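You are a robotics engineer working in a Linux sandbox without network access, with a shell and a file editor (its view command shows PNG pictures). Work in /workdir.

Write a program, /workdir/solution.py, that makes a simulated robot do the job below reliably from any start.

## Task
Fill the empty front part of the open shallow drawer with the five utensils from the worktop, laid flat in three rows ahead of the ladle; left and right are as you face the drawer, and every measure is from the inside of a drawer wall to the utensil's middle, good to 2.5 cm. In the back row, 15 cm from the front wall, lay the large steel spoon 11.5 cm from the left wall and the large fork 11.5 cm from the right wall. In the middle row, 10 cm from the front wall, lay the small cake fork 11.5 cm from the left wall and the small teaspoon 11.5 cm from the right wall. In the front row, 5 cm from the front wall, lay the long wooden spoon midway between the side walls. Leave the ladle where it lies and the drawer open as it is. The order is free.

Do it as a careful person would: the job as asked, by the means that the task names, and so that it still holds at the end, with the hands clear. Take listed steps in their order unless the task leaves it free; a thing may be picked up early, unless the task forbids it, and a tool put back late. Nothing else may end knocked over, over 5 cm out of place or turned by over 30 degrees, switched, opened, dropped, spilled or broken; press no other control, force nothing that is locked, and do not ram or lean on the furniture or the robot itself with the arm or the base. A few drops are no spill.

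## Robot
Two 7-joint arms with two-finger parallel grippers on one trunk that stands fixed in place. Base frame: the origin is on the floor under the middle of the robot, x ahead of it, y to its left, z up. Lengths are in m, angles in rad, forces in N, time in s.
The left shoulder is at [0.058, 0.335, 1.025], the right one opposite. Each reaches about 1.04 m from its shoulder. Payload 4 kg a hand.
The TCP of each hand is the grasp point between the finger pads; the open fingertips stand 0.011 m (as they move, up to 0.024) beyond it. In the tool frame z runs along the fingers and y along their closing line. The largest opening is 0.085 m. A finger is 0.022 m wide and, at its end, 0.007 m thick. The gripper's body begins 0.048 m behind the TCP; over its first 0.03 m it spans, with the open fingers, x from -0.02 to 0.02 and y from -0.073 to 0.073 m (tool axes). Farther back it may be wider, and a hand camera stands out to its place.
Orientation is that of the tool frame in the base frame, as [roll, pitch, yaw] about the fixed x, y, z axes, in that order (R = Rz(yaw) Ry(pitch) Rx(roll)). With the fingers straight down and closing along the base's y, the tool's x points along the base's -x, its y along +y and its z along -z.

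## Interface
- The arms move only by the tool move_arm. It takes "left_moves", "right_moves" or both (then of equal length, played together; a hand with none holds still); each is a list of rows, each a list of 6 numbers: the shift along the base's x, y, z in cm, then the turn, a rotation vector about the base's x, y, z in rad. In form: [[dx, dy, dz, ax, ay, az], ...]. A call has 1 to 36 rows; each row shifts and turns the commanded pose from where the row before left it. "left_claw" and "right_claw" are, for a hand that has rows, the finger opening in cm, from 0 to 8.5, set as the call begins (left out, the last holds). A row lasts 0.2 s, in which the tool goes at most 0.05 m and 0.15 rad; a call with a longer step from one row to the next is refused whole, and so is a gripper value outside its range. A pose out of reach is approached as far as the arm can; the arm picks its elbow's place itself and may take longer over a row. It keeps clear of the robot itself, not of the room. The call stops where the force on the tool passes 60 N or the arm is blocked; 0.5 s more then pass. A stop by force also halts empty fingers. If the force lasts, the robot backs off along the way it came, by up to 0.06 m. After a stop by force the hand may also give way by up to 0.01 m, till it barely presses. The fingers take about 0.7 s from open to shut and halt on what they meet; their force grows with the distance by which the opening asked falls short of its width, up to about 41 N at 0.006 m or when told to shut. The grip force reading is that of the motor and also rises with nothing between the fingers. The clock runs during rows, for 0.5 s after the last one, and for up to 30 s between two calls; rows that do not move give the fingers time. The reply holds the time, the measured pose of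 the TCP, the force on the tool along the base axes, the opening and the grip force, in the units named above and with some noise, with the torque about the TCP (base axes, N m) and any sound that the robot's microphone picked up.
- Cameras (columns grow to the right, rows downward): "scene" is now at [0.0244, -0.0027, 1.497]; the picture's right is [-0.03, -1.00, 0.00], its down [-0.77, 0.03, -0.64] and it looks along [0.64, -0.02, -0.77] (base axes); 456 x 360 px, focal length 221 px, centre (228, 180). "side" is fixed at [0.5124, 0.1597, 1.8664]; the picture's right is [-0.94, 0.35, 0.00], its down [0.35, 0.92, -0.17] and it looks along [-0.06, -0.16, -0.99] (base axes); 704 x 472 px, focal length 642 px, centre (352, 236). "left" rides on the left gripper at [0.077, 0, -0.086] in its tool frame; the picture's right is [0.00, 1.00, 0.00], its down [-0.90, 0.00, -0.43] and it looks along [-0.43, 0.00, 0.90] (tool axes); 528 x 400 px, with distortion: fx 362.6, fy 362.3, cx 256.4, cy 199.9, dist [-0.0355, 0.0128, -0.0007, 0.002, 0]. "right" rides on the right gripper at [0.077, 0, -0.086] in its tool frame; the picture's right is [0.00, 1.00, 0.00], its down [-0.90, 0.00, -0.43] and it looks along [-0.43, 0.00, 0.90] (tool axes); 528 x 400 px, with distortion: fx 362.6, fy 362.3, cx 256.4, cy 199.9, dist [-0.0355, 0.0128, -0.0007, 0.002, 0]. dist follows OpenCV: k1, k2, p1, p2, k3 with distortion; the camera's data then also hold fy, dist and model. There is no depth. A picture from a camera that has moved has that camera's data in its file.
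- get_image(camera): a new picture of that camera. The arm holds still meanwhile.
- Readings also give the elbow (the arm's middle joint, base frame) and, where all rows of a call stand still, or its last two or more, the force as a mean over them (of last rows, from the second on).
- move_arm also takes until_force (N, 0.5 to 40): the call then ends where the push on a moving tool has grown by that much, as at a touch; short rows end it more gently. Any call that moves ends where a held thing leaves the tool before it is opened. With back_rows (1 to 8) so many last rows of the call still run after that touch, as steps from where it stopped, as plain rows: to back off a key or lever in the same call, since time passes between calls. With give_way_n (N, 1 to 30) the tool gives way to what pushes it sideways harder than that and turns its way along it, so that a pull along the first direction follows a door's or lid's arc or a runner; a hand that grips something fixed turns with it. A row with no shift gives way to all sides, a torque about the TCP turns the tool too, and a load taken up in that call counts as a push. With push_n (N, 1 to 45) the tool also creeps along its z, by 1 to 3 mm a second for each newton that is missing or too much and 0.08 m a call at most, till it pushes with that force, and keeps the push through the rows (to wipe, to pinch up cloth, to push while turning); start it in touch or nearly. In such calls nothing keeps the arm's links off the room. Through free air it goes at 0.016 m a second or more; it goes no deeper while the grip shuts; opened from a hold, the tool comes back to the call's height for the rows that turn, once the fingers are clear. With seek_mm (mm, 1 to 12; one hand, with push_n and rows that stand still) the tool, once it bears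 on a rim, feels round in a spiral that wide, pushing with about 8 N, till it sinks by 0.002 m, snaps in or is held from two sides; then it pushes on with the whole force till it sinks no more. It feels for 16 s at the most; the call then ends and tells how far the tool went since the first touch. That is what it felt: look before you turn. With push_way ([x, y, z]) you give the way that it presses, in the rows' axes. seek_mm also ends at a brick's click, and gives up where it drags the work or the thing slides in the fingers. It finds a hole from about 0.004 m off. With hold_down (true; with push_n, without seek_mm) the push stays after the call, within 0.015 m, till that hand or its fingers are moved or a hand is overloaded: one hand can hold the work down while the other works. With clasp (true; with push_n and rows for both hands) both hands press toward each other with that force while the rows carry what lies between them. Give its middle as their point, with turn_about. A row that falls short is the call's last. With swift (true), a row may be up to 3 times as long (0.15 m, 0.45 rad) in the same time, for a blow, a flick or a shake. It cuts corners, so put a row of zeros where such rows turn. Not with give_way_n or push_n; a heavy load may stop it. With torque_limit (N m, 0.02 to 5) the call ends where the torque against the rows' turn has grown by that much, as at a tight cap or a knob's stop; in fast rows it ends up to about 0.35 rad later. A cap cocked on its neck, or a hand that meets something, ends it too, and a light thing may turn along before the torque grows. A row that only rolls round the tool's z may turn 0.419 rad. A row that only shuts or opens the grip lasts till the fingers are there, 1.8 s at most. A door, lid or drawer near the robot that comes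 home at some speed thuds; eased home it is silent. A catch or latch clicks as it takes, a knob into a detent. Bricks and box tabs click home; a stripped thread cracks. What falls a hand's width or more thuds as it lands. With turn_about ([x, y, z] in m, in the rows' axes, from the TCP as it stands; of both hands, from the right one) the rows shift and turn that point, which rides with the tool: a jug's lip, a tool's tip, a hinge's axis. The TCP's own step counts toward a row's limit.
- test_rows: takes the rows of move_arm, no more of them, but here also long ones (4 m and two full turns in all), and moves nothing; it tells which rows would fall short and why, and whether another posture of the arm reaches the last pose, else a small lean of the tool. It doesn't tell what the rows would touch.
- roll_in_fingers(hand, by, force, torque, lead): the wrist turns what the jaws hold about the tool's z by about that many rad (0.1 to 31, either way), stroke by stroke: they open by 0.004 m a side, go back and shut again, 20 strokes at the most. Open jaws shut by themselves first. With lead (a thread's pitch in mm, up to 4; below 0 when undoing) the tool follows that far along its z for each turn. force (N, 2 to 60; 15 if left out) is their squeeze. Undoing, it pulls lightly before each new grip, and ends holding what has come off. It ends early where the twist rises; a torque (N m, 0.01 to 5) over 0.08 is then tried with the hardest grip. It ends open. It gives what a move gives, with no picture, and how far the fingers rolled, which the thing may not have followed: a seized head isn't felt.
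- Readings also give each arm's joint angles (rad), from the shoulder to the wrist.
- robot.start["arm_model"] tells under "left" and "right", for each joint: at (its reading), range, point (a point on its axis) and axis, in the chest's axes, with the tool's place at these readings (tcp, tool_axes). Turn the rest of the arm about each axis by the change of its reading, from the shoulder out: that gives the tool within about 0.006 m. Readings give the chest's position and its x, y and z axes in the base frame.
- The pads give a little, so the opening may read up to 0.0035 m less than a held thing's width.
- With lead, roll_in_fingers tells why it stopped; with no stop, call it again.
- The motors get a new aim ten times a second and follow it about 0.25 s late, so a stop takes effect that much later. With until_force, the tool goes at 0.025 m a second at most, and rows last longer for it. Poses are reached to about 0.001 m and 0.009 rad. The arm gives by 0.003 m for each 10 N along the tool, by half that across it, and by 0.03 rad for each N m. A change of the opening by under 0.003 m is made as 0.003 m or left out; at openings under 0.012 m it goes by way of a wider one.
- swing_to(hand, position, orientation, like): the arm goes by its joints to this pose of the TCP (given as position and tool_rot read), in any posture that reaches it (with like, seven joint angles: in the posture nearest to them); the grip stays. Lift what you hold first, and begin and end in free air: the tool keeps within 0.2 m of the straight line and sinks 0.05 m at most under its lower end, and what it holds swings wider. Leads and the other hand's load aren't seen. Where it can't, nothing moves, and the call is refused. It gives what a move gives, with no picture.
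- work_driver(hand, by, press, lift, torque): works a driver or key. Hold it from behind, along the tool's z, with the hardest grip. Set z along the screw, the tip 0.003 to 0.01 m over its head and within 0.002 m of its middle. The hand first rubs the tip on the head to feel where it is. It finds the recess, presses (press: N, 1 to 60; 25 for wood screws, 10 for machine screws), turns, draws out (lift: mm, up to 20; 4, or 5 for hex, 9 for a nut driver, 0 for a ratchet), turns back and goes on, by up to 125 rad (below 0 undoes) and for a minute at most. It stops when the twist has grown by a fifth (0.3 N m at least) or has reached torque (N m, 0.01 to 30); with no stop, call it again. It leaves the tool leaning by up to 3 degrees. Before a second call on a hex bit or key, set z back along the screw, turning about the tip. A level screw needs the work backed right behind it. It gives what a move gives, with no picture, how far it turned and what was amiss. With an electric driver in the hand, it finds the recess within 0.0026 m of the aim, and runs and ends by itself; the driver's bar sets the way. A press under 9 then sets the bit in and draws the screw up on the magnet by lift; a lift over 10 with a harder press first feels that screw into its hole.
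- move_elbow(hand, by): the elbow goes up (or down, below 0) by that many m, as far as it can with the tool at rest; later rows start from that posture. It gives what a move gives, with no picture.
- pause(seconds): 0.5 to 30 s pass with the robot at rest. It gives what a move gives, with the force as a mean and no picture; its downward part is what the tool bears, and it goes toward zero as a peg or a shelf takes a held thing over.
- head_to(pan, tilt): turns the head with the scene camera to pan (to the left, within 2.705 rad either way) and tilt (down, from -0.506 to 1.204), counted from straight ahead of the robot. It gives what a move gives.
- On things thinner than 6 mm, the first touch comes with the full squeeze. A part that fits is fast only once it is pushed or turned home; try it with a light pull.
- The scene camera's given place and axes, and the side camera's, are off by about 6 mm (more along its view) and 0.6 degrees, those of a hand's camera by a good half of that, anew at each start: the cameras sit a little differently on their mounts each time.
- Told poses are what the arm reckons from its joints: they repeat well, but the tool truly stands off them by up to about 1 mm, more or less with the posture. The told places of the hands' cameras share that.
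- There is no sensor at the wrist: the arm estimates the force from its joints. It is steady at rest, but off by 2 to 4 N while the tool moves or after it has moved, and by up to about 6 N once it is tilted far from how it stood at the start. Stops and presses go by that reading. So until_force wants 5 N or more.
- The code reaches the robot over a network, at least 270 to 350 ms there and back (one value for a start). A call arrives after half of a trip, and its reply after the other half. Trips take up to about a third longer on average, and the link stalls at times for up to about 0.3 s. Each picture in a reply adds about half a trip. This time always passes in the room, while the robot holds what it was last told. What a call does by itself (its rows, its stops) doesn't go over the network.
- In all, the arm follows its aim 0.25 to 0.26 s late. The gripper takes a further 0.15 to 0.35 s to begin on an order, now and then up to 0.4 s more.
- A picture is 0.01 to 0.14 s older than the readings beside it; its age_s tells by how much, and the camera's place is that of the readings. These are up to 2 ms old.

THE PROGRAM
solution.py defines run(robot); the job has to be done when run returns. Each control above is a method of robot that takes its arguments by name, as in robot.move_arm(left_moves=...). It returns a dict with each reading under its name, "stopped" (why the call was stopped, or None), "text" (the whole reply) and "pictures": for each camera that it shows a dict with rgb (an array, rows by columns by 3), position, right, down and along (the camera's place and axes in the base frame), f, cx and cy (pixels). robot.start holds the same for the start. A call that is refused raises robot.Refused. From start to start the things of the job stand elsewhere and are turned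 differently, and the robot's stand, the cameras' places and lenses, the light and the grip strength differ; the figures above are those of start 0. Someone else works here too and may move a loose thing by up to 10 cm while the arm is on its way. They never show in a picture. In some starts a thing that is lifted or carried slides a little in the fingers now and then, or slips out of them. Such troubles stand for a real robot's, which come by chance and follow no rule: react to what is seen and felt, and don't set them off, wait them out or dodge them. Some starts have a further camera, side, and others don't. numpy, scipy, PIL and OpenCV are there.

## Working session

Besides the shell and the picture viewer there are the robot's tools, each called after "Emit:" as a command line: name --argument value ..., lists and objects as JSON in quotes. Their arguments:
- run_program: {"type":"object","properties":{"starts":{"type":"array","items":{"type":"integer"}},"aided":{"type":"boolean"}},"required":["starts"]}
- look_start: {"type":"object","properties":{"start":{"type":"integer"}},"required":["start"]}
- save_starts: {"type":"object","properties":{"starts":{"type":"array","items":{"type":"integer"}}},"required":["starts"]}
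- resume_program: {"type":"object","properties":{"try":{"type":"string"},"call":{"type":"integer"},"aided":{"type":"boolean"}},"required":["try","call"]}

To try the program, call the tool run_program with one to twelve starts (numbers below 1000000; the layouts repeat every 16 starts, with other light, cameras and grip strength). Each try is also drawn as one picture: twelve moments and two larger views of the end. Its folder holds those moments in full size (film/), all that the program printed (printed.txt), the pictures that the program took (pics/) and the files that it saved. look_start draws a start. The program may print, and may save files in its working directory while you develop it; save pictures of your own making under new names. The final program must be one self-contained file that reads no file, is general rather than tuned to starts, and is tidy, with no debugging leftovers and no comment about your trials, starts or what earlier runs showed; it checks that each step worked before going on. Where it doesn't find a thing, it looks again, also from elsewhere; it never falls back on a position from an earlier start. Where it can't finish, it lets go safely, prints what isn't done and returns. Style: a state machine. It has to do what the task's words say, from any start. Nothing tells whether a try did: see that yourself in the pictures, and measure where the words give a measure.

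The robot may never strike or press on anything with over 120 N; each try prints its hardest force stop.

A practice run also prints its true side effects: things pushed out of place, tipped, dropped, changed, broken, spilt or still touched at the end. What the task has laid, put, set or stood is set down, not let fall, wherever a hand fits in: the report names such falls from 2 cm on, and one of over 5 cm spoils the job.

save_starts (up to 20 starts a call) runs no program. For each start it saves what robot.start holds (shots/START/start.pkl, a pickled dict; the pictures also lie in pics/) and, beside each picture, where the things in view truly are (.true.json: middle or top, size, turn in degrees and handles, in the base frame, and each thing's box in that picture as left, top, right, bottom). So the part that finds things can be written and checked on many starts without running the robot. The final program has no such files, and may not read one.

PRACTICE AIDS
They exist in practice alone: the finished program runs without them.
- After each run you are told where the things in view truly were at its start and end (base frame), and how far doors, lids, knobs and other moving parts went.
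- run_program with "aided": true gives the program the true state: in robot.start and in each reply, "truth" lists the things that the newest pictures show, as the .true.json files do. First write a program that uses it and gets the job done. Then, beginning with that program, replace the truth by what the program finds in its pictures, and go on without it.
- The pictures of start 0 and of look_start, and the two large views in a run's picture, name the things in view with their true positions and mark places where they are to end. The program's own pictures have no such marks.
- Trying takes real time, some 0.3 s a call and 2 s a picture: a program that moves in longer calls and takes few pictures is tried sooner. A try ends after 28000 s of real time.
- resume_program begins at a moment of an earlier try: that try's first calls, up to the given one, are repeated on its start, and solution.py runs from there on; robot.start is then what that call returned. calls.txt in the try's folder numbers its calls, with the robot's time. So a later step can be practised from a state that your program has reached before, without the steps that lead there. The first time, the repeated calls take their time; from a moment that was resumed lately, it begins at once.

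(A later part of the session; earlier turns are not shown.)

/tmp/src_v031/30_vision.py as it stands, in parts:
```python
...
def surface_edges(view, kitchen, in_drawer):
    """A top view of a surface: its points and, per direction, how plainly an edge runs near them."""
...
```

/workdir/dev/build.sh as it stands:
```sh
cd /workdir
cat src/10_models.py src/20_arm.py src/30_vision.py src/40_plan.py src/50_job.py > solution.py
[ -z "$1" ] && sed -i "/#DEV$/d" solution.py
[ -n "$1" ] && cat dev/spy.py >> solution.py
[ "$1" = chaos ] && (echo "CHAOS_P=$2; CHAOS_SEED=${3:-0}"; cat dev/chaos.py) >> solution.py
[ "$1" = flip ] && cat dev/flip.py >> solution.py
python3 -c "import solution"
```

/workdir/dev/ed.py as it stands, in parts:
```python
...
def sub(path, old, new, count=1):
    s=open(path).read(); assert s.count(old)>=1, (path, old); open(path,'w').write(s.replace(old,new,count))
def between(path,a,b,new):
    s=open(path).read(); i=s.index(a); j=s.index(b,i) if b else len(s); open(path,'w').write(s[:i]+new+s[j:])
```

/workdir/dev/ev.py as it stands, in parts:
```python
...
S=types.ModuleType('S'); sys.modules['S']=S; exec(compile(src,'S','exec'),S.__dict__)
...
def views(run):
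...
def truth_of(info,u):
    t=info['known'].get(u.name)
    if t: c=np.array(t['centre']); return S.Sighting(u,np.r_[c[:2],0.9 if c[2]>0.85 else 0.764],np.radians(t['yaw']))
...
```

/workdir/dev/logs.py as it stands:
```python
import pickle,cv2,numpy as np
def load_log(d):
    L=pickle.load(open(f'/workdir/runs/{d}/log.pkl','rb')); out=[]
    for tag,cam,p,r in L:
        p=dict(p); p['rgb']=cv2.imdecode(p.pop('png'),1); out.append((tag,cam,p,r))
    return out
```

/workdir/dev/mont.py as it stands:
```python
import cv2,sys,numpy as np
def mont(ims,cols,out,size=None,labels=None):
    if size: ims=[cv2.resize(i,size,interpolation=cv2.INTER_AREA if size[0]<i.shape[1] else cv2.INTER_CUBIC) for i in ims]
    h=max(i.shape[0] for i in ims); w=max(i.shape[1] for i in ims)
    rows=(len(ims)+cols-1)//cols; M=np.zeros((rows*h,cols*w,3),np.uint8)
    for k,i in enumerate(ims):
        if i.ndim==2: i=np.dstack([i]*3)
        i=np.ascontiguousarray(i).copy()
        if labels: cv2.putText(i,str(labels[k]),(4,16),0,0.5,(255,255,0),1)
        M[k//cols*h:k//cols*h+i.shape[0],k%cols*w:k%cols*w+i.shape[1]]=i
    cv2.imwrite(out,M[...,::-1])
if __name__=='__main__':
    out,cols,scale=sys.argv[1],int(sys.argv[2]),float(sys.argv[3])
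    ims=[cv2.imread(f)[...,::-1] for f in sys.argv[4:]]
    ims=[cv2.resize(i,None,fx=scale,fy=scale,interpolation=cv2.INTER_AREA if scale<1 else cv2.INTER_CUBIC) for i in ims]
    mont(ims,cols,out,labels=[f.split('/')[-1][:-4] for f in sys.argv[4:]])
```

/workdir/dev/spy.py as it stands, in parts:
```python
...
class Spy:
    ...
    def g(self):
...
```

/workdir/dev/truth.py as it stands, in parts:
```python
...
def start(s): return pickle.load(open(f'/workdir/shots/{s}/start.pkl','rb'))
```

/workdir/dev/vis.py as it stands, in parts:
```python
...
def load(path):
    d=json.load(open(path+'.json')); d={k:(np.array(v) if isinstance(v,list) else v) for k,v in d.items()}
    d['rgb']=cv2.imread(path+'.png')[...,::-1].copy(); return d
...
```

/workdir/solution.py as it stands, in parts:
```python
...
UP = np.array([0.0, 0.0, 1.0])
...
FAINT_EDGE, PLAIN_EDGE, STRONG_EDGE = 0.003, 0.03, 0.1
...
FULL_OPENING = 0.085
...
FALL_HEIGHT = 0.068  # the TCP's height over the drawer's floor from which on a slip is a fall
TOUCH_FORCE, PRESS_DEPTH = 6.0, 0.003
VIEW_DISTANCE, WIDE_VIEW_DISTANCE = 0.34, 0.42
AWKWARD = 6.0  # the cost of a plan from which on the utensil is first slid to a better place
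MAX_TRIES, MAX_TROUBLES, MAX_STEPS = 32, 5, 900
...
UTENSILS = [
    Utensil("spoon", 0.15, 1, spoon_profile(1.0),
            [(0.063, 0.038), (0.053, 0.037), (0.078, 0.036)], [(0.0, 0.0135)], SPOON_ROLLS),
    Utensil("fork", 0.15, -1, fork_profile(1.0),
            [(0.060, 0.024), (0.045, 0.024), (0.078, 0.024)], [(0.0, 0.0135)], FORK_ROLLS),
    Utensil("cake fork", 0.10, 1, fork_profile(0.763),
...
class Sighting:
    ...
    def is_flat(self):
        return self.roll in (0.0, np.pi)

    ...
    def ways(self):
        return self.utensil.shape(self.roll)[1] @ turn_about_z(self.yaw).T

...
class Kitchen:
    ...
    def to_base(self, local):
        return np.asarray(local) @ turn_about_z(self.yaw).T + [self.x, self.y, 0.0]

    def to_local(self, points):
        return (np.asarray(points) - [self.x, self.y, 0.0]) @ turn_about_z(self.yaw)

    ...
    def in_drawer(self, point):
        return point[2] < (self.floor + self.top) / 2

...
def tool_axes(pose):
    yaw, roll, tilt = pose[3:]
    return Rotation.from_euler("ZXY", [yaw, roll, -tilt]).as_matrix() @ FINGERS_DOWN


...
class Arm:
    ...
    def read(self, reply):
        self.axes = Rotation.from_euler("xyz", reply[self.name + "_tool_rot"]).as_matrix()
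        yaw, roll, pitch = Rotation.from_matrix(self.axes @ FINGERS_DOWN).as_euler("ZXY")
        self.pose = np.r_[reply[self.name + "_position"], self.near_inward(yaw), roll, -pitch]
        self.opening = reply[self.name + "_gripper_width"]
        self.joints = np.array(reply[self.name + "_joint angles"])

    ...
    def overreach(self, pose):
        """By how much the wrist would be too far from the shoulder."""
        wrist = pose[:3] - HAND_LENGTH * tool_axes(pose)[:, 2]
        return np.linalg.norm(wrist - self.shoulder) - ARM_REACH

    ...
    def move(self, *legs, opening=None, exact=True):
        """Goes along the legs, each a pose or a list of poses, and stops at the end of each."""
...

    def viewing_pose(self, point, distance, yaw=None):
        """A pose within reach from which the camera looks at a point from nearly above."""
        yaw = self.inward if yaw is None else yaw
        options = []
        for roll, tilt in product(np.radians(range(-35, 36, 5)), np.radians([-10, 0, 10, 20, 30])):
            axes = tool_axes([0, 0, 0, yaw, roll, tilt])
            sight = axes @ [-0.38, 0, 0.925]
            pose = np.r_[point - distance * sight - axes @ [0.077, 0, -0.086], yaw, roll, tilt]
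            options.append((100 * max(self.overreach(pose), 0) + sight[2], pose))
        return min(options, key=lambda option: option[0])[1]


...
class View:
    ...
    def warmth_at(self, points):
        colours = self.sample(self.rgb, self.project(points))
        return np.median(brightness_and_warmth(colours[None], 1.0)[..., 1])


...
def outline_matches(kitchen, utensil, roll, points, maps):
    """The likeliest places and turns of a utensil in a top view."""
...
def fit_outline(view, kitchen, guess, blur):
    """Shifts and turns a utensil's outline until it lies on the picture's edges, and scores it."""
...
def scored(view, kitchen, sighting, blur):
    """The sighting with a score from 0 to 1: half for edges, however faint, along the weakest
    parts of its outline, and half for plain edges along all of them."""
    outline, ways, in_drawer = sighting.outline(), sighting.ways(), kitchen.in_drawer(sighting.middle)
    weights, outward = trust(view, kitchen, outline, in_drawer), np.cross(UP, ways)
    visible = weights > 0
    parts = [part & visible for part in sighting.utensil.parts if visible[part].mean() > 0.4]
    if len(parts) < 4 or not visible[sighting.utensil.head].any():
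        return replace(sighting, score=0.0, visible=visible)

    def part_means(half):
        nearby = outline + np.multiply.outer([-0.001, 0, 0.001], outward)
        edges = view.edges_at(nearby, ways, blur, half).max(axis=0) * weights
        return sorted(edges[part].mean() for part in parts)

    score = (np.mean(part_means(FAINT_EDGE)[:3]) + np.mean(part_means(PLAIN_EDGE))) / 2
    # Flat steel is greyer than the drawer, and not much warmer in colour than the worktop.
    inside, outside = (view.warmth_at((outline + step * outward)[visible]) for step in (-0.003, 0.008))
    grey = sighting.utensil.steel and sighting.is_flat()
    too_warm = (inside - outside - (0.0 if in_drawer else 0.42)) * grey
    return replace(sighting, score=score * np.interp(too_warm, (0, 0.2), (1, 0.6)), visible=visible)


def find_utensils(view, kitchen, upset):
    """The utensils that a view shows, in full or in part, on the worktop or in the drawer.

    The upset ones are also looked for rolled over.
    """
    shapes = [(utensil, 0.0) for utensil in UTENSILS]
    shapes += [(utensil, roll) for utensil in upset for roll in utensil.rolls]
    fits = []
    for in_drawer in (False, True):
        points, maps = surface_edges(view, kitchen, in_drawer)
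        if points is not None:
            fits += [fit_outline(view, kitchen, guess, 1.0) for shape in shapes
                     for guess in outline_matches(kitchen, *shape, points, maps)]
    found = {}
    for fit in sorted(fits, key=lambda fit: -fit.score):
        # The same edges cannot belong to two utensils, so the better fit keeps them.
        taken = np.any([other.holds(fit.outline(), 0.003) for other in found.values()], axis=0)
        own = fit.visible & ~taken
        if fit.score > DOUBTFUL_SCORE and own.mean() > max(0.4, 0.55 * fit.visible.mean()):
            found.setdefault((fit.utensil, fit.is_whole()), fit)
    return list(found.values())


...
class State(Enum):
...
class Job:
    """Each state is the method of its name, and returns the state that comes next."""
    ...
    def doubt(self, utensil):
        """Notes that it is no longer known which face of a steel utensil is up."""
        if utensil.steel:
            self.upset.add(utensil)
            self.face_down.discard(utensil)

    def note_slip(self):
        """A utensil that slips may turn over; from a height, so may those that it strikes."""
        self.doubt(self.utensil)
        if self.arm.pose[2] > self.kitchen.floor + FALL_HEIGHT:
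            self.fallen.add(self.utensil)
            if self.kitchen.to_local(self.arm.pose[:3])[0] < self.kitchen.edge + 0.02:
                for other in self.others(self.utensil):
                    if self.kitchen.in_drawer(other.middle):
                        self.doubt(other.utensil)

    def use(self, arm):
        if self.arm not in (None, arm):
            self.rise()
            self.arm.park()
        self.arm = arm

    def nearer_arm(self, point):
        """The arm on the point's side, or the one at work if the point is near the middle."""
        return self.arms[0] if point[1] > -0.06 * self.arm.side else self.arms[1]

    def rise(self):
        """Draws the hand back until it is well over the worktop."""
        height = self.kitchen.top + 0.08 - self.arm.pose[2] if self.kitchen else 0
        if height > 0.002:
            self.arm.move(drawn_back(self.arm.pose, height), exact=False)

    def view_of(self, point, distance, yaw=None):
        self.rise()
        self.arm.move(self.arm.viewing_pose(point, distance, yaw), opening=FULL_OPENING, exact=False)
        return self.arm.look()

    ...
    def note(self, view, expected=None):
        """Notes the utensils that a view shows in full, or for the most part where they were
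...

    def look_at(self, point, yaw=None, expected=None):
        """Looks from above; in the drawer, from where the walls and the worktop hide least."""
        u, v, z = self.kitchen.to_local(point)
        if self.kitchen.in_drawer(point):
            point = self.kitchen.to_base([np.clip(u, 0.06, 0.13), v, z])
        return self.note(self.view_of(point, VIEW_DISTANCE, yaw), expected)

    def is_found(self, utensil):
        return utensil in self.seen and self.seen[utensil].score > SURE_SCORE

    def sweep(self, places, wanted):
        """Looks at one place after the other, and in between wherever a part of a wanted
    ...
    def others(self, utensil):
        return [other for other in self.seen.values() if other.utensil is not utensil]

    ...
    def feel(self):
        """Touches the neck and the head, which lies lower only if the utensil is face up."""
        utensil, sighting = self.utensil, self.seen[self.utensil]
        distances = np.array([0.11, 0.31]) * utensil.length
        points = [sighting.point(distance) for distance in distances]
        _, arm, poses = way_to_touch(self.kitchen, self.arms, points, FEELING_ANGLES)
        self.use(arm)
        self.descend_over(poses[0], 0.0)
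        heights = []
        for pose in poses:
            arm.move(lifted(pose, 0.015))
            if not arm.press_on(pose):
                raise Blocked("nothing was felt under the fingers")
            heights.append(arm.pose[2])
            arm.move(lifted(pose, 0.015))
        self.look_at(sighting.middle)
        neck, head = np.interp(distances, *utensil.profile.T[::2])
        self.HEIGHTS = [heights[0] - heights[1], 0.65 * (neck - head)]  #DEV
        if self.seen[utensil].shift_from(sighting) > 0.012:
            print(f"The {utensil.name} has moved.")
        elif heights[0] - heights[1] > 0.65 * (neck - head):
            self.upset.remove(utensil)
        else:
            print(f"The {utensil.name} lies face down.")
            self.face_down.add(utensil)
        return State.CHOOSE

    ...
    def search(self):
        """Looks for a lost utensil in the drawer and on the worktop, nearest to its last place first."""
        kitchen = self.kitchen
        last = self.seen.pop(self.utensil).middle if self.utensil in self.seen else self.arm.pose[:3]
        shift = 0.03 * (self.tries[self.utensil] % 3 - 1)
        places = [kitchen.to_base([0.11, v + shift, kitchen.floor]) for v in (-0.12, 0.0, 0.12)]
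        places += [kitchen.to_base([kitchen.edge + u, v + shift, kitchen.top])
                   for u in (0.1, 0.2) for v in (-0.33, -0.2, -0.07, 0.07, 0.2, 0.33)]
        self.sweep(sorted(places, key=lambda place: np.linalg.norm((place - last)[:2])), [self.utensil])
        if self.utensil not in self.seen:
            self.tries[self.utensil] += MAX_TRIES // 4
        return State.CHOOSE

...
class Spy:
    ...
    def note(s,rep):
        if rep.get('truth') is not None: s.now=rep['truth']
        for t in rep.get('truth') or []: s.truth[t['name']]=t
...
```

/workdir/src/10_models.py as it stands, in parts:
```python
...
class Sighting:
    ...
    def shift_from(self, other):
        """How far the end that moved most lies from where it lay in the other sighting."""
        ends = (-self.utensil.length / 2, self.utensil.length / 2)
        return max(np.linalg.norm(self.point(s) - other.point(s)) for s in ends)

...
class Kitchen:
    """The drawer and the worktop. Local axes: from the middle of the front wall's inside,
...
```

View /workdir/dev/a.png

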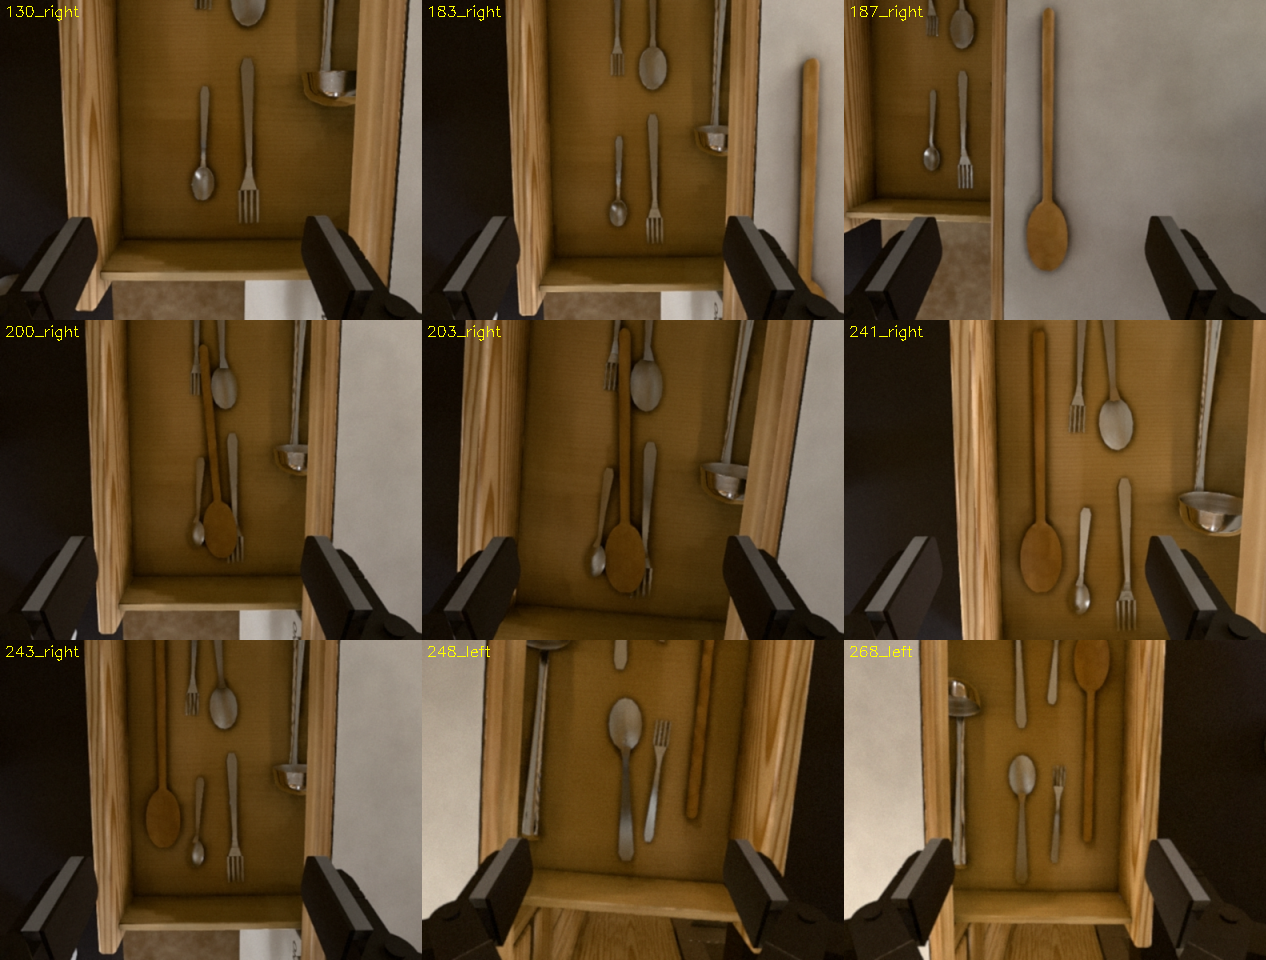

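```bash
cd /workdir && python3 - <<'E'
import json,glob
for f in sorted(glob.glob('/workdir/runs/031_start406/pics/*.json'))[4:110]:
    d=json.load(open(f)); print(f.split('/')[-1][:-5].replace('_right','R').replace('_left','L'),*[round(x*100) for x in d['position']],end='; ')
E
echo; grep -h "feel" runs/0{28,29,30,32}*/notes.txt | sed 's/.*feel://' | sort | awk '{printf "%s | ", $0}' | fold -w 230
```

```text
007_scene 2 0 149; 010L 32 6 119; 012L 55 10 125; 016R 32 -15 119; 019R 55 -19 125; 022R 57 -9 124; 024R 60 2 124; 028L 50 19 124; 031L 50 6 104; 049L 34 5 110; 051L 56 12 124; 054L 56 0 104; 067L 32 0 118; 071R 32 -16 111; 073R 34 -15 111; 088R 34 -15 111; 090R 34 -15 111; 092R 48 -13 124; 095R 32 -19 110; 097R 32 -6 111; 099R 53 -13 124; 1009R 30 -15 110; 1011R 31 -9 119; 1014L 31 0 118; 102R 53 -26 124; 104R 32 6 111; 107R 53 1 124; 109R 63 -13 124; 111R 63 -26 124; 114R 53 -39 124; 116R 60 1 124; 120L 53 11 124; 122L 59 0 124; 126R 60 -39 124; 130L 63 11 124; 132L 53 24 124; 134L 34 6 111; 137L 63 24 124; 139L 60 4 124; 141L 60 1 124; 144L 63 14 124; 146L 63 4 124; 148L 53 1 124; 150L 53 14 124; 154R 63 -10 124; 156R 53 -10 124; 159R 27 2 111; 162L 63 27 124; 164L 53 27 124; 167L 34 6 110; 170R 63 -23 124; 174L 32 6 110; 177R 53 -23 124; 179R 32 -4 111; 181R 32 -16 111; 184R 60 -36 124; 186R 53 -36 124; 188R 48 -11 124; 190R 48 -9 104; 205R 31 8 110; 207R 58 -10 124; 210R 58 -8 104; 225R 31 -15 110; 227R 60 2 124; 229R 63 5 104; 244R 48 9 124; 246R 32 -15 110; 250L 49 6 124; 252L 52 -3 104; 268L 27 -6 110; 270L 32 -6 110; 272L 32 6 111; 274L 27 -3 110; 277R 32 -15 111; 280R 53 4 124; 282R 53 -10 124; 285L 53 14 124; 287L 27 -1 110; 292R 53 -23 124; 294R 60 4 124; 296R 63 -10 124; 299L 53 27 124; 301L 34 6 110; 304L 63 14 124; 307R 63 -23 124; 309R 53 -36 124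; 312L 63 27 124; 314L 31 10 110; 318R 60 -36 124; 321L 27 -1 111; 323L 32 -3 110; 325L 32 9 110; 328R 32 -12 110; 330R 53 7 124; 333R 53 -8 124; 336L 53 17 124; 339R 53 -20 124; 341R 60 7 124; 343R 63 -7 124; 347L 32 7 110; 349L 53 30 124; 351L 63 17 124; 354R 63 -20 124; 356R 53 -33 124; 358R 27 -16 110; 362L 63 30 124; 
cake fork h=[1.1 3.3] t176 | cake fork h=[1.1 4.3] t176 | cake fork h=[1.3 3.3] t176 | cake fork h=[1.4 3.3] t176 | cake fork h=[1.4 3.3] t176 | cake fork h=[1.4 3.3] t176 | cake fork h=[1.4 3.3] t176 | cake fork h=[1.4 3.3] t176 
| cake fork h=[1.4 3.3] t176 | cake fork h=[1.6 3.3] t176 | cake fork h=[1.6 4.3] t176 | cake fork h=[1.7 4.3] t176 | cake fork h=[1.8 3.3] t176 | cake fork h=[6.6 3.3] t0 | cake fork h=[6.6 4.3] t0 | cake fork h=[6.7 4.3] t0 | ca
ke fork h=[6.7 4.3] t0 | cake fork h=[6.8 3.3] t0 | cake fork h=[6.8 3.3] t0 | cake fork h=[6.8 4.3] t0 | cake fork h=[6.8 4.3] t0 | cake fork h=[6.9 3.3] t0 | cake fork h=[6.9 3.3] t0 | cake fork h=[6.9 3.3] t0 | cake fork h=[6.9
 3.3] t0 | cake fork h=[6.9 4.3] t0 | cake fork h=[6.9 4.3] t0 | cake fork h=[7.  3.3] t0 | cake fork h=[7.  3.3] t0 | cake fork h=[7.  4.3] t0 | cake fork h=[7.1 4.3] t0 | cake fork h=[7.1 4.3] t0 | fork h=[1.7 3.3] t177 | fork h
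=[1.8 3.3] t177 | fork h=[2.3 3.3] t177 | fork h=[2.8 3.3] t177 | fork h=[7.  4.3] t0 | fork h=[7.1 3.3] t0 | fork h=[7.1 4.3] t0 | fork h=[7.1 4.3] t0 | fork h=[7.1 4.3] t0 | fork h=[7.2 3.3] t0 | fork h=[7.2 4.3] t0 | fork h=[7.
4 3.3] t0 | fork h=[7.4 3.3] t0 | fork h=[7.4 4.3] t0 | fork h=[7.4 4.3] t0 | fork h=[7.4 4.3] t0 | fork h=[7.4 4.3] t0 | fork h=[7.5 3.3] t0 | fork h=[7.5 4.3] t0 | fork h=[7.5 4.3] t0 | fork h=[7.5 4.3] t0 | fork h=[7.5 4.3] t0 
| fork h=[7.6 3.3] t0 | fork h=[7.6 4.3] t0 | fork h=[7.7 4.3] t0 | spoon h=[-0.2  1.4] t0 | spoon h=[-0.2  1.4] t177 | spoon h=[-0.2  1.4] t177 | spoon h=[-0.3  1.4] t177 | spoon h=[-0.3  1.4] t177 | spoon h=[-0.4  1.4] t177 | sp
oon h=[-0.4  1.4] t177 | spoon h=[-0.4  1.4] t177 | spoon h=[-0.5  1.4] t177 | spoon h=[-0.5  1.4] t177 | spoon h=[-0.7  1.4] t177 | spoon h=[0.1 1.8] t0 | spoon h=[2.7 1.4] t0 | spoon h=[2.7 1.8] t0 | spoon h=[2.8 1.4] t0 | spoon
 h=[2.8 1.8] t0 | spoon h=[2.8 1.8] t0 | spoon h=[2.8 1.8] t0 | spoon h=[2.8 1.8] t0 | spoon h=[2.9 1.4] t0 | spoon h=[2.9 1.4] t0 | spoon h=[2.9 1.4] t0 | spoon h=[2.9 1.4] t0 | spoon h=[2.9 1.4] t0 | spoon h=[2.9 1.8] t0 | spoon
 h=[2.9 1.8] t0 | spoon h=[2.9 1.8] t0 | spoon h=[2.9 1.8] t0 | spoon h=[2.9 1.8] t0 | spoon h=[2.9 1.8] t0 | spoon h=[3.  1.4] t0 | spoon h=[3.  1.8] t0 | spoon h=[3.  1.8] t0 | spoon h=[3.  1.8] t0 | spoon h=[3.  1.8] t0 | spoon
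 h=[3.1 1.4] t0 | spoon h=[3.1 1.8] t0 | spoon h=[5.1 1.8] t0 | teaspoon h=[-0.1  1.4] t175 | teaspoon h=[-0.2  1.4] t175 | teaspoon h=[-0.3  1.4] t175 | teaspoon h=[-0.3  1.4] t175 | teaspoon h=[-0.3  1.4] t175 | teaspoon h=[-0.3
  1.4] t175 | teaspoon h=[-0.3  1.8] t175 | teaspoon h=[-0.4  1.4] t175 | teaspoon h=[-0.5  1.4] t175 | teaspoon h=[-0.6  1.4] t175 | teaspoon h=[-0.6  1.4] t175 | teaspoon h=[2.7 1.4] t0 | teaspoon h=[2.7 1.4] t0 | teaspoon h=[2.
8 1.4] t0 | teaspoon h=[2.8 1.4] t0 | teaspoon h=[2.8 1.4] t0 | teaspoon h=[2.8 1.8] t0 | teaspoon h=[2.8 1.8] t0 | teaspoon h=[2.9 1.8] t0 | teaspoon h=[2.9 1.8] t0 | teaspoon h=[3.  1.8] t0 | teaspoon h=[3.1 1.4] t0 | teaspoon h
=[3.1 1.4] t0 | teaspoon h=[3.1 1.8] t0 | 
```

```bash
cd /workdir && P=runs/031_start406/pics; python3 dev/mont.py dev/a.png 3 0.8 $P/073_right.png $P/088_right.png $P/090_right.png $P/095_right.png $P/181_right.png $P/246_right.png $P/277_right.png $P/328_right.png $P/1011_right.png; python3 - <<'E'
import json,glob
F=sorted(glob.glob('/workdir/runs/031_start406/pics/*.json'),key=lambda f:int(f.split('/')[-1].split('_')[0]))
for f in F[110:]:
    d=json.load(open(f))
    if d['position'][2]<1.06: print(f.split('/')[-1][:-5].replace('_right','R').replace('_left','L'),*[round(x*100) for x in d['position']],end='; ')
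E
```

```text
547R 32 0 91; 646R 32 0 91; 660R 32 1 91; 995R 31 -13 90; 
```

View /workdir/dev/a.png

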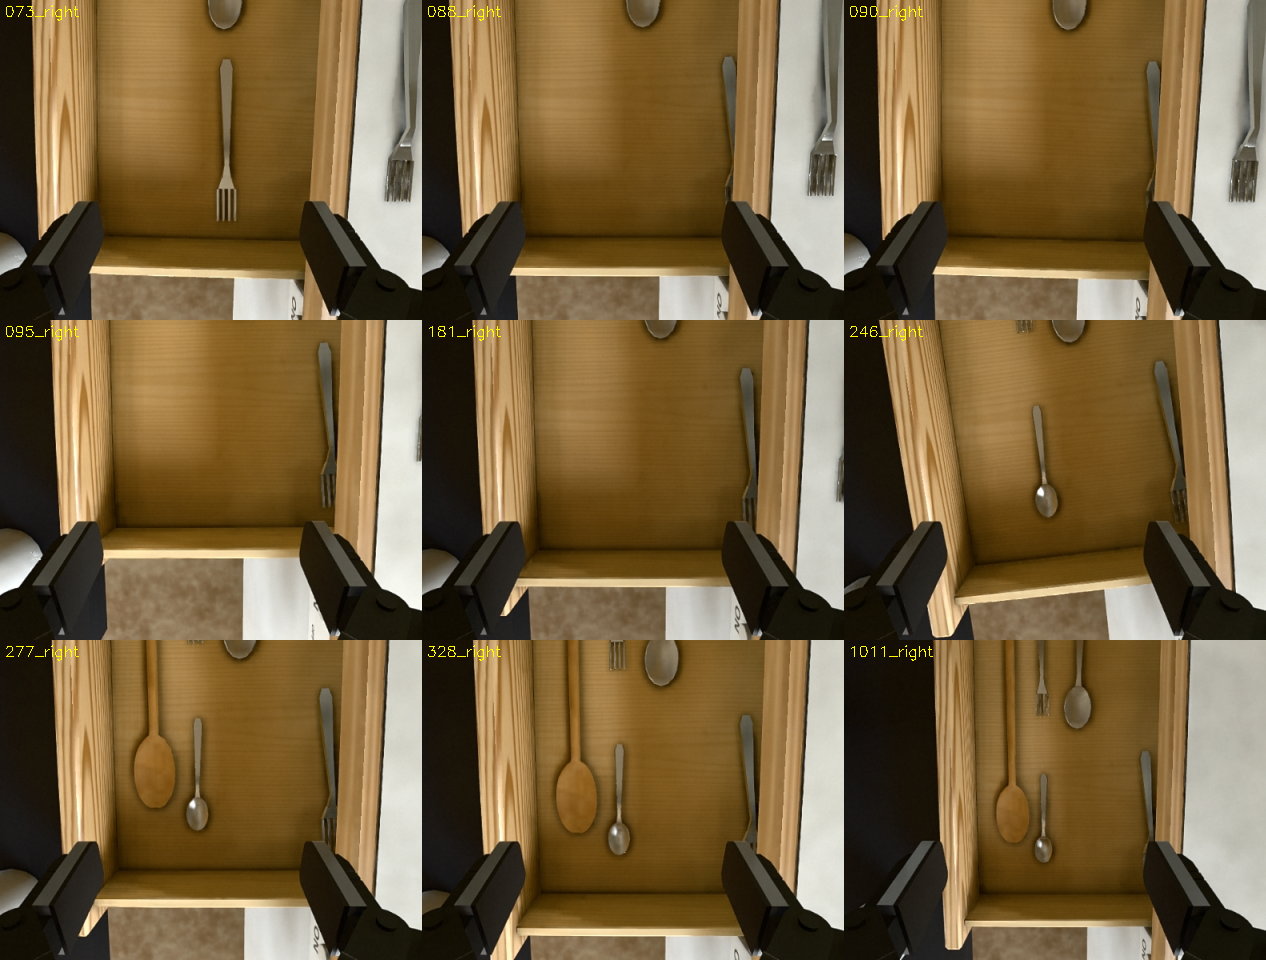

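```bash
cd /workdir && cat dev/resume_patch.py dev/ed.py; echo ----; cat dev/chaos.py; echo ----; sed -n 50,75p runs/031_start406/calls.txt | tr '\n' ';'; grep -h -o "ladle middle \[[^]]*\]" -r runs/*/printed.txt 2>/dev/null | head -3; python3 - <<'E'
import json,glob
for s in range(16):
    out={}
    for f in glob.glob(f'/workdir/shots/{s}/pics/*.true.json')+glob.glob(f'/workdir/shots/{100+s}/pics/*.true.json')*0:
        d=json.load(open(f)); d=d if isinstance(d,list) else d.get('things',d)
        for t in d:
            if t['name'] in('ladle','pan unit drawer'): out[t['name']]=t
    if 'ladle' in out:
        a=out['ladle']; b=out['pan unit drawer']; c=a.get('centre') or a.get('middle'); e=b.get('top') or b.get('centre')
        print(s,round(c[0]-e[0]+0.232,3),round(c[1]-e[1],3),c[2],a.get('size'))
E
```

```text
def _resume_setup(robot):
    if 'arm_model' not in robot.start:
        robot.start['arm_model']={'left':{'point':[None,[0.058,0.335,0.0]]},'right':{'point':[None,[0.058,-0.335,0.0]]}}
M,A,V,P,J=('/workdir/src/'+f for f in('10_models.py','20_arm.py','30_vision.py','40_plan.py','50_job.py'))
def sub(path, old, new, count=1):
    s=open(path).read(); assert s.count(old)>=1, (path, old); open(path,'w').write(s.replace(old,new,count))
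def between(path,a,b,new):
    s=open(path).read(); i=s.index(a); j=s.index(b,i) if b else len(s); open(path,'w').write(s[:i]+new+s[j:])
----

# ======== practice only: lets go on the way, to rehearse the recovery
CHAOS_RNG=None; CHAOS_DONE=set()
_carry=Job.carry
def carry(self):
    global CHAOS_RNG
    if CHAOS_RNG is None: CHAOS_RNG=np.random.default_rng(int(abs(np.sum(self.robot.start['pictures']['scene']['rgb'],dtype=np.int64)))%2**31+CHAOS_SEED)
    arm,plan,K=self.arm,self.plan,self.kitchen
    if self.utensil in CHAOS_DONE or not K.in_drawer(plan.goal) or K.in_drawer(self.seen[self.utensil].middle) or CHAOS_RNG.random()>CHAOS_P: return _carry(self)
    CHAOS_DONE.add(self.utensil); SPY.tag='chaos:'+self.utensil.name
    path=[arm.pose]+eased(np.vstack([arm.pose,route(K,plan,self.utensil,plan.place)]))
    ks=[i for i,p in enumerate(path) if K.to_local(p[:3])[0]<K.edge+0.02 and p[2]>K.floor+0.075]
    k=max(1,int(CHAOS_RNG.choice(ks))-3)
    arm.send(arm.rows_through(path[:k+1])); arm.holding=False
    arm.send(arm.rows_through(path[k:k+5]),arm.opening+0.012)
    NOTES.append(f'   chaos {SPY.t} {self.utensil.name} {K.to_local(path[k+3][:3]).round(3)}')
    self.note_slip(); self.fallen.add(self.utensil)
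    return State.RECOVER
Job.carry=carry
----
50 120.9 s move_arm;51 121.2 s get_image;52 127.7 s move_arm;53 130.7 s move_arm;54 131.0 s get_image;55 133.9 s move_arm;56 134.2 s get_image;57 143.0 s move_arm;58 144.0 s move_arm;59 146.4 s move_arm;60 147.5 s move_arm;61 148.5 s move_arm;62 149.7 s move_arm;63 152.1 s move_arm;64 153.1 s move_arm;65 154.1 s move_arm;66 156.1 s move_arm;67 161.5 s move_arm;68 161.8 s get_image;69 165.1 s move_arm;70 165.4 s get_image;71 169.7 s move_arm;72 169.9 s get_image;73 175.1 s move_arm;74 175.4 s get_image;75 179.1 s move_arm;1 0.232 -0.065 0.801 [0.263, 0.069, 0.074]
4 0.232 -0.093 0.801 [0.263, 0.069, 0.074]
8 0.232 0.036 0.801 [0.263, 0.069, 0.074]
9 0.232 0.059 0.801 [0.263, 0.069, 0.074]
11 0.232 0.036 0.801 [0.263, 0.069, 0.074]
13 0.232 0.06 0.801 [0.263, 0.069, 0.074]
14 0.232 0.038 0.801 [0.263, 0.069, 0.074]
15 0.232 -0.079 0.801 [0.263, 0.069, 0.074]
```

```bash
cd /workdir && python3 - <<'E'
import sys; sys.path.insert(0,'dev')
from ed import *
# colour only tells things apart in the search
between(V,"    score = (np.mean(part_means(FAINT_EDGE)[:3])","def find_utensils",'''    score = (np.mean(part_means(FAINT_EDGE)[:3]) + np.mean(part_means(PLAIN_EDGE))) / 2
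    return replace(sighting, score=score, visible=visible)


def judged_by_colour(view, kitchen, sighting):
    """Flat steel is greyer than the drawer, and seldom much warmer in colour than the worktop."""
    if not (sighting.score and sighting.utensil.steel and sighting.is_flat()):
        return sighting
    outline, outward = sighting.outline()[sighting.visible], np.cross(UP, sighting.ways()[sighting.visible])
    inside, outside = (view.warmth_at(outline + step * outward) for step in (-0.003, 0.008))
    too_warm = inside - outside - (0.0 if kitchen.in_drawer(sighting.middle) else 0.42)
    return replace(sighting, score=sighting.score * np.interp(too_warm, (0, 0.2), (1, 0.6)))


''')
sub(V,"    outline, outward = sighting.outline()[sighting.visible], np.cross(UP, sighting.ways()[sighting.visible])\n","    outline, ways = sighting.outline()[sighting.visible], sighting.ways()[sighting.visible]\n")
sub(V,"(view.warmth_at(outline + step * outward) for step in (-0.003, 0.008))","(view.warmth_at(outline + step * np.cross(UP, ways)) for step in (-0.003, 0.008))")
sub(V,'''            fits += [fit_outline(view, kitchen, guess, 1.0) for shape in shapes
                     for guess in outline_matches(kitchen, *shape, points, maps)]''','''            fits += [judged_by_colour(view, kitchen, fit_outline(view, kitchen, guess, 1.0))
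                     for shape in shapes for guess in outline_matches(kitchen, *shape, points, maps)]''')
# slanted views
between(A,"    def viewing_pose(",None,'''    def viewing_pose(self, point, distance, yaw, slant):
        """A pose within reach from which the camera looks down at a point, slanting forward."""
        yaw = self.inward if yaw is None else yaw
        wanted = [np.sin(slant), 0, -np.cos(slant)]
        options = []
        for roll, tilt in product(np.radians(range(-35, 36, 5)), np.radians([-10, 0, 10, 20, 30])):
            axes = tool_axes([0, 0, 0, yaw, roll, tilt])
            sight = axes @ [-0.38, 0, 0.925]
            pose = np.r_[point - distance * sight - axes @ [0.077, 0, -0.086], yaw, roll, tilt]
            options.append((100 * max(self.overreach(pose), 0) - sight @ wanted, pose))
        return min(options, key=lambda option: option[0])[1]


''')
sub(J,'''    def view_of(self, point, distance, yaw=None):
        self.rise()
        self.arm.move(self.arm.viewing_pose(point, distance, yaw), opening=FULL_OPENING, exact=False)
''','''    def view_of(self, point, distance, yaw=None, slant=0.0):
        self.rise()
        pose = self.arm.viewing_pose(point, distance, yaw, slant)
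        self.arm.move(pose, opening=FULL_OPENING, exact=False)
''')
between(J,"    def look_at(","    def is_found(",'''    def look_at(self, point, yaw=None, expected=None):
        """Looks from above; in the drawer, from where the walls and the worktop hide least."""
        u, v, z = self.kitchen.to_local(point)
        slant = 0.0
        if self.kitchen.in_drawer(point) and u > self.kitchen.edge - 0.025:
            point, yaw, slant = self.kitchen.to_base([0.21, v, z]), None, UNDER_WORKTOP_SLANT
        elif self.kitchen.in_drawer(point):
            point = self.kitchen.to_base([np.clip(u, 0.06, 0.13), v, z])
        return self.note(self.view_of(point, VIEW_DISTANCE, yaw, slant), expected)

''')
sub(M,"VIEW_DISTANCE, WIDE_VIEW_DISTANCE = 0.34, 0.42\n","VIEW_DISTANCE, WIDE_VIEW_DISTANCE, UNDER_WORKTOP_SLANT = 0.34, 0.42, 0.5\n")
sub(J,'''        places = [kitchen.to_base([0.11, v + shift, kitchen.floor]) for v in (-0.12, 0.0, 0.12)]
''','''        places = [kitchen.to_base([u, v + shift, kitchen.floor])
                  for u in (0.11, kitchen.edge) for v in (-0.12, 0.0, 0.12)]
''')
# slips
between(J,"    def note_slip(","    def use(",'''    def note_slip(self):
        """A utensil that slips may turn over, and so may those that it strikes."""
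        self.doubt(self.utensil)
        if self.arm.pose[2] > self.kitchen.floor + FALL_HEIGHT:
            self.fallen.add(self.utensil)
        over_drawer = self.kitchen.to_local(self.arm.pose[:3])[0] < self.kitchen.edge + 0.02
        for other in self.others(self.utensil):
            if self.kitchen.in_drawer(other.middle) == over_drawer:
                self.doubt(other.utensil)

''')
sub(J,'''        self.look_at(sighting.middle)
        neck, head''','''        if utensil not in self.look_at(sighting.middle):
            return State.SEARCH
        neck, head''')
E
cat > dev/peek.py <<'E'
exec(open('/workdir/dev/resume_patch.py').read()) if False else None
_run=run
def run(robot):
    if 'arm_model' not in robot.start:
        robot.start['arm_model']={'left':{'point':[None,[0.058,0.335,0.0]]},'right':{'point':[None,[0.058,-0.335,0.0]]}}
    def survey(self):
        K=self.kitchen; self.upset.add(UTENSILS[1])
        for v in (-0.15,-0.12,-0.09,0,0.12):
            p=K.to_base([K.edge,v,K.floor]); self.use(self.nearer_arm(p)); self.look_at(p)
        return State.FINISH
    Job.survey=survey
    _run(robot)
E
sed -i 1d dev/peek.py; sh dev/build.sh spy; cat dev/peek.py >> solution.py
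```

```text
(no output)
```

Emit:
resume_program --try "031_start406" --call 68 --aided true

```text
start 406: the program ran to its end; ended at 239 s after 30 calls; force stops 0; side effects: none; picture: runs/033_start406/film.png
truly, at the start (base frame, m): spoon middle [0.498, 0.2, 0.905], turned -90.0 degrees; pan unit drawer top [0.443, -0.048, 0.764], turned -90.0 degrees; fork middle [0.56, 0.134, 0.905], turned -90.0 degrees; cake fork middle [0.48, -0.122, 0.905], turned -90.0 degrees; teaspoon middle [0.579, -0.113, 0.905], turned -90.0 degrees; wooden spoon middle [0.63, 0.002, 0.908], turned -90.0 degrees; dishwasher power button middle [0.444, -0.353, 0.818], slid to -0.0 (shut 0.0, open 0.004); utensil drawer middle [0.4, -0.048, 0.784], slid to 0.26 (shut 0.0, open 0.384); dishwasher dial middle [0.435, -0.452, 0.818], turned to 0.0 degrees (shut 0.0, open 120.0)
truly, at the end (base frame, m): spoon middle [0.359, 0.064, 0.769], turned -92.0 degrees; pan unit drawer top [0.444, -0.048, 0.764], turned -90.0 degrees; fork middle [0.463, -0.158, 0.769], turned -85.0 degrees; cake fork middle [0.48, -0.122, 0.905], turned -90.0 degrees; teaspoon middle [0.579, -0.113, 0.905], turned -90.0 degrees; wooden spoon middle [0.63, 0.002, 0.908], turned -90.0 degrees; dishwasher dial middle [0.435, -0.452, 0.818], turned to 0.0 degrees (shut 0.0, open 120.0); cooker front right knob middle [-0.043, 0.532, 0.842], turned to 180.0 degrees (shut 180.0, open 0.0)
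truly, parts that move: dishwasher power button slides from 0 (shut) to 4 (open) mm: -0 at the start, -0 to -0 on the way, -0 at the end; utensil drawer slides from 0 (shut) to 384 (open) mm: 260 at the start, 258.8 to 260 on the way, 258.8 at the end; dishwasher dial turns from 0 (shut) to 120 (open) degrees: 0 at the start, 0 to 0 on the way, 0 at the end; cooker front right knob turns from 180 (shut) to 0 (open) degrees: 180 at the start, 180 to 180 on the way, 180 at the end; foil drawer slides from 0 (shut) to 384 (open) mm: 0 at the start, 0 to 0 on the way, 0 at the end; pan cupboard door turns from 0 (shut) to 100 (open) degrees: 0 at the start, 0 to 0 on the way, 0 at the end
The fork may not lie face up.
Not laid in place: fork, cake fork, teaspoon, wooden spoon
```

```bash
cd /workdir; cut -c1-220 runs/033_start406/notes.txt; python3 - <<'E'
import sys; sys.path.insert(0,'dev')
from logs import *; from mont import mont
L=load_log('033_start406'); mont([l[2]['rgb'] for l in L[-5:] ][1:],2,'dev/a.png')
E
```

```text
      pic 4: spoo(153,109,-92) 0.83 e4
      pic 4: spoo(152,109,-92) 0.81 e6
      pic 4: cake(274,-73,-90) 0.58 e3
      pic 4: cake(277,-75,-90) 0.56 e2; teas(375,-69,-89) 0.41 e2
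 189.1 find_drawer: [0.2042, -0.0503, 0.0122, 0.7671, 0.9031, 0.2247]
      pic 5: ~cake(266,-74,-86) 0.54 e15; teas(365,-66,-83) 0.48 e17
      pic 6: ~cake(266,-74,-85) 0.55 e15; teas(365,-66,-83) 0.47 e18
      pic 7: cake(266,-73,-85) 0.54 e15
      pic 8: ~fork(261,-32,-89) 0.62 e80 side; cake(272,-77,-91) 0.52 e4; teas(370,-67,-90) 0.41 e4
   swing right
      pic 9: spoo(151,110,-92) 0.85 e6
 238.9 finish:
```

View /workdir/dev/a.png

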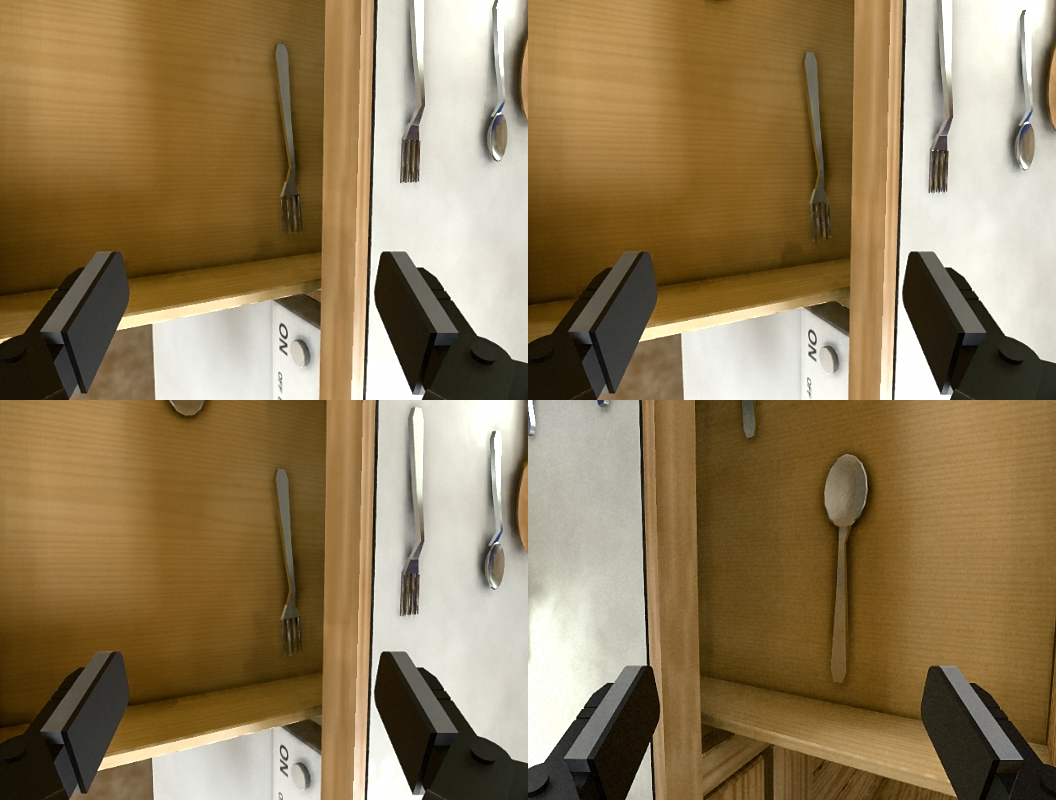

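```bash
cd /workdir && cat > dev/n406.py <<'E'
import sys; sys.path.insert(0,'/workdir/dev')
from ev import *
from dataclasses import replace
V=views('033_start406')
for i,tag,cam,v,info in V[5:]:
    K=S.Kitchen(**info['kitchen']); u=S.UTENSILS[1]; t=truth_of(info,u); t=replace(t,middle=np.r_[t.middle[:2],K.floor])
    f=S.fit_outline(v,K,t,1.0); g=S.judged_by_colour(v,K,f)
    pts,maps=S.surface_edges(v,K,True); m=S.outline_matches(K,u,0.0,pts,maps)
    print(i,K.to_local(v.position).round(2),round(f.score,2),round(g.score,2),round(f.shift_from(t)*1000),f.visible.mean().round(2),[round(x.shift_from(t)*1000) for x in m])
E
python3 dev/n406.py
```

```text
5 [ 0.06 -0.14  1.08] 0.34 0.34 2 1.0 [1, 206, 226, 27]
6 [ 0.06 -0.13  1.08] 0.34 0.34 2 1.0 [1, 228, 246, 45]
7 [ 0.05 -0.13  1.08] 0.32 0.32 1 1.0 [1, 220, 236, 44]
8 [ 0.05 -0.11  1.08] 0.35 0.35 2 1.0 [2, 16, 41, 234]
9 [0.04 0.11 1.06] 0.0 0.0 6 0.17 [260, 246, 255, 409]
```

```bash
cd /workdir && sed -i 's/(-0.15,-0.12,-0.09,0,0.12)/(-0.13,-0.02,0.02,0.13)/' dev/peek.py && sed -i 's/p=K.to_base(\[K.edge,v,K.floor\]); self.use(self.nearer_arm(p))/p=K.to_base([K.edge,v,K.floor]); self.use(self.arms[int(v<0)])/' dev/peek.py && sh dev/build.sh spy && cat dev/peek.py >> solution.py
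```

```text
(no output)
```

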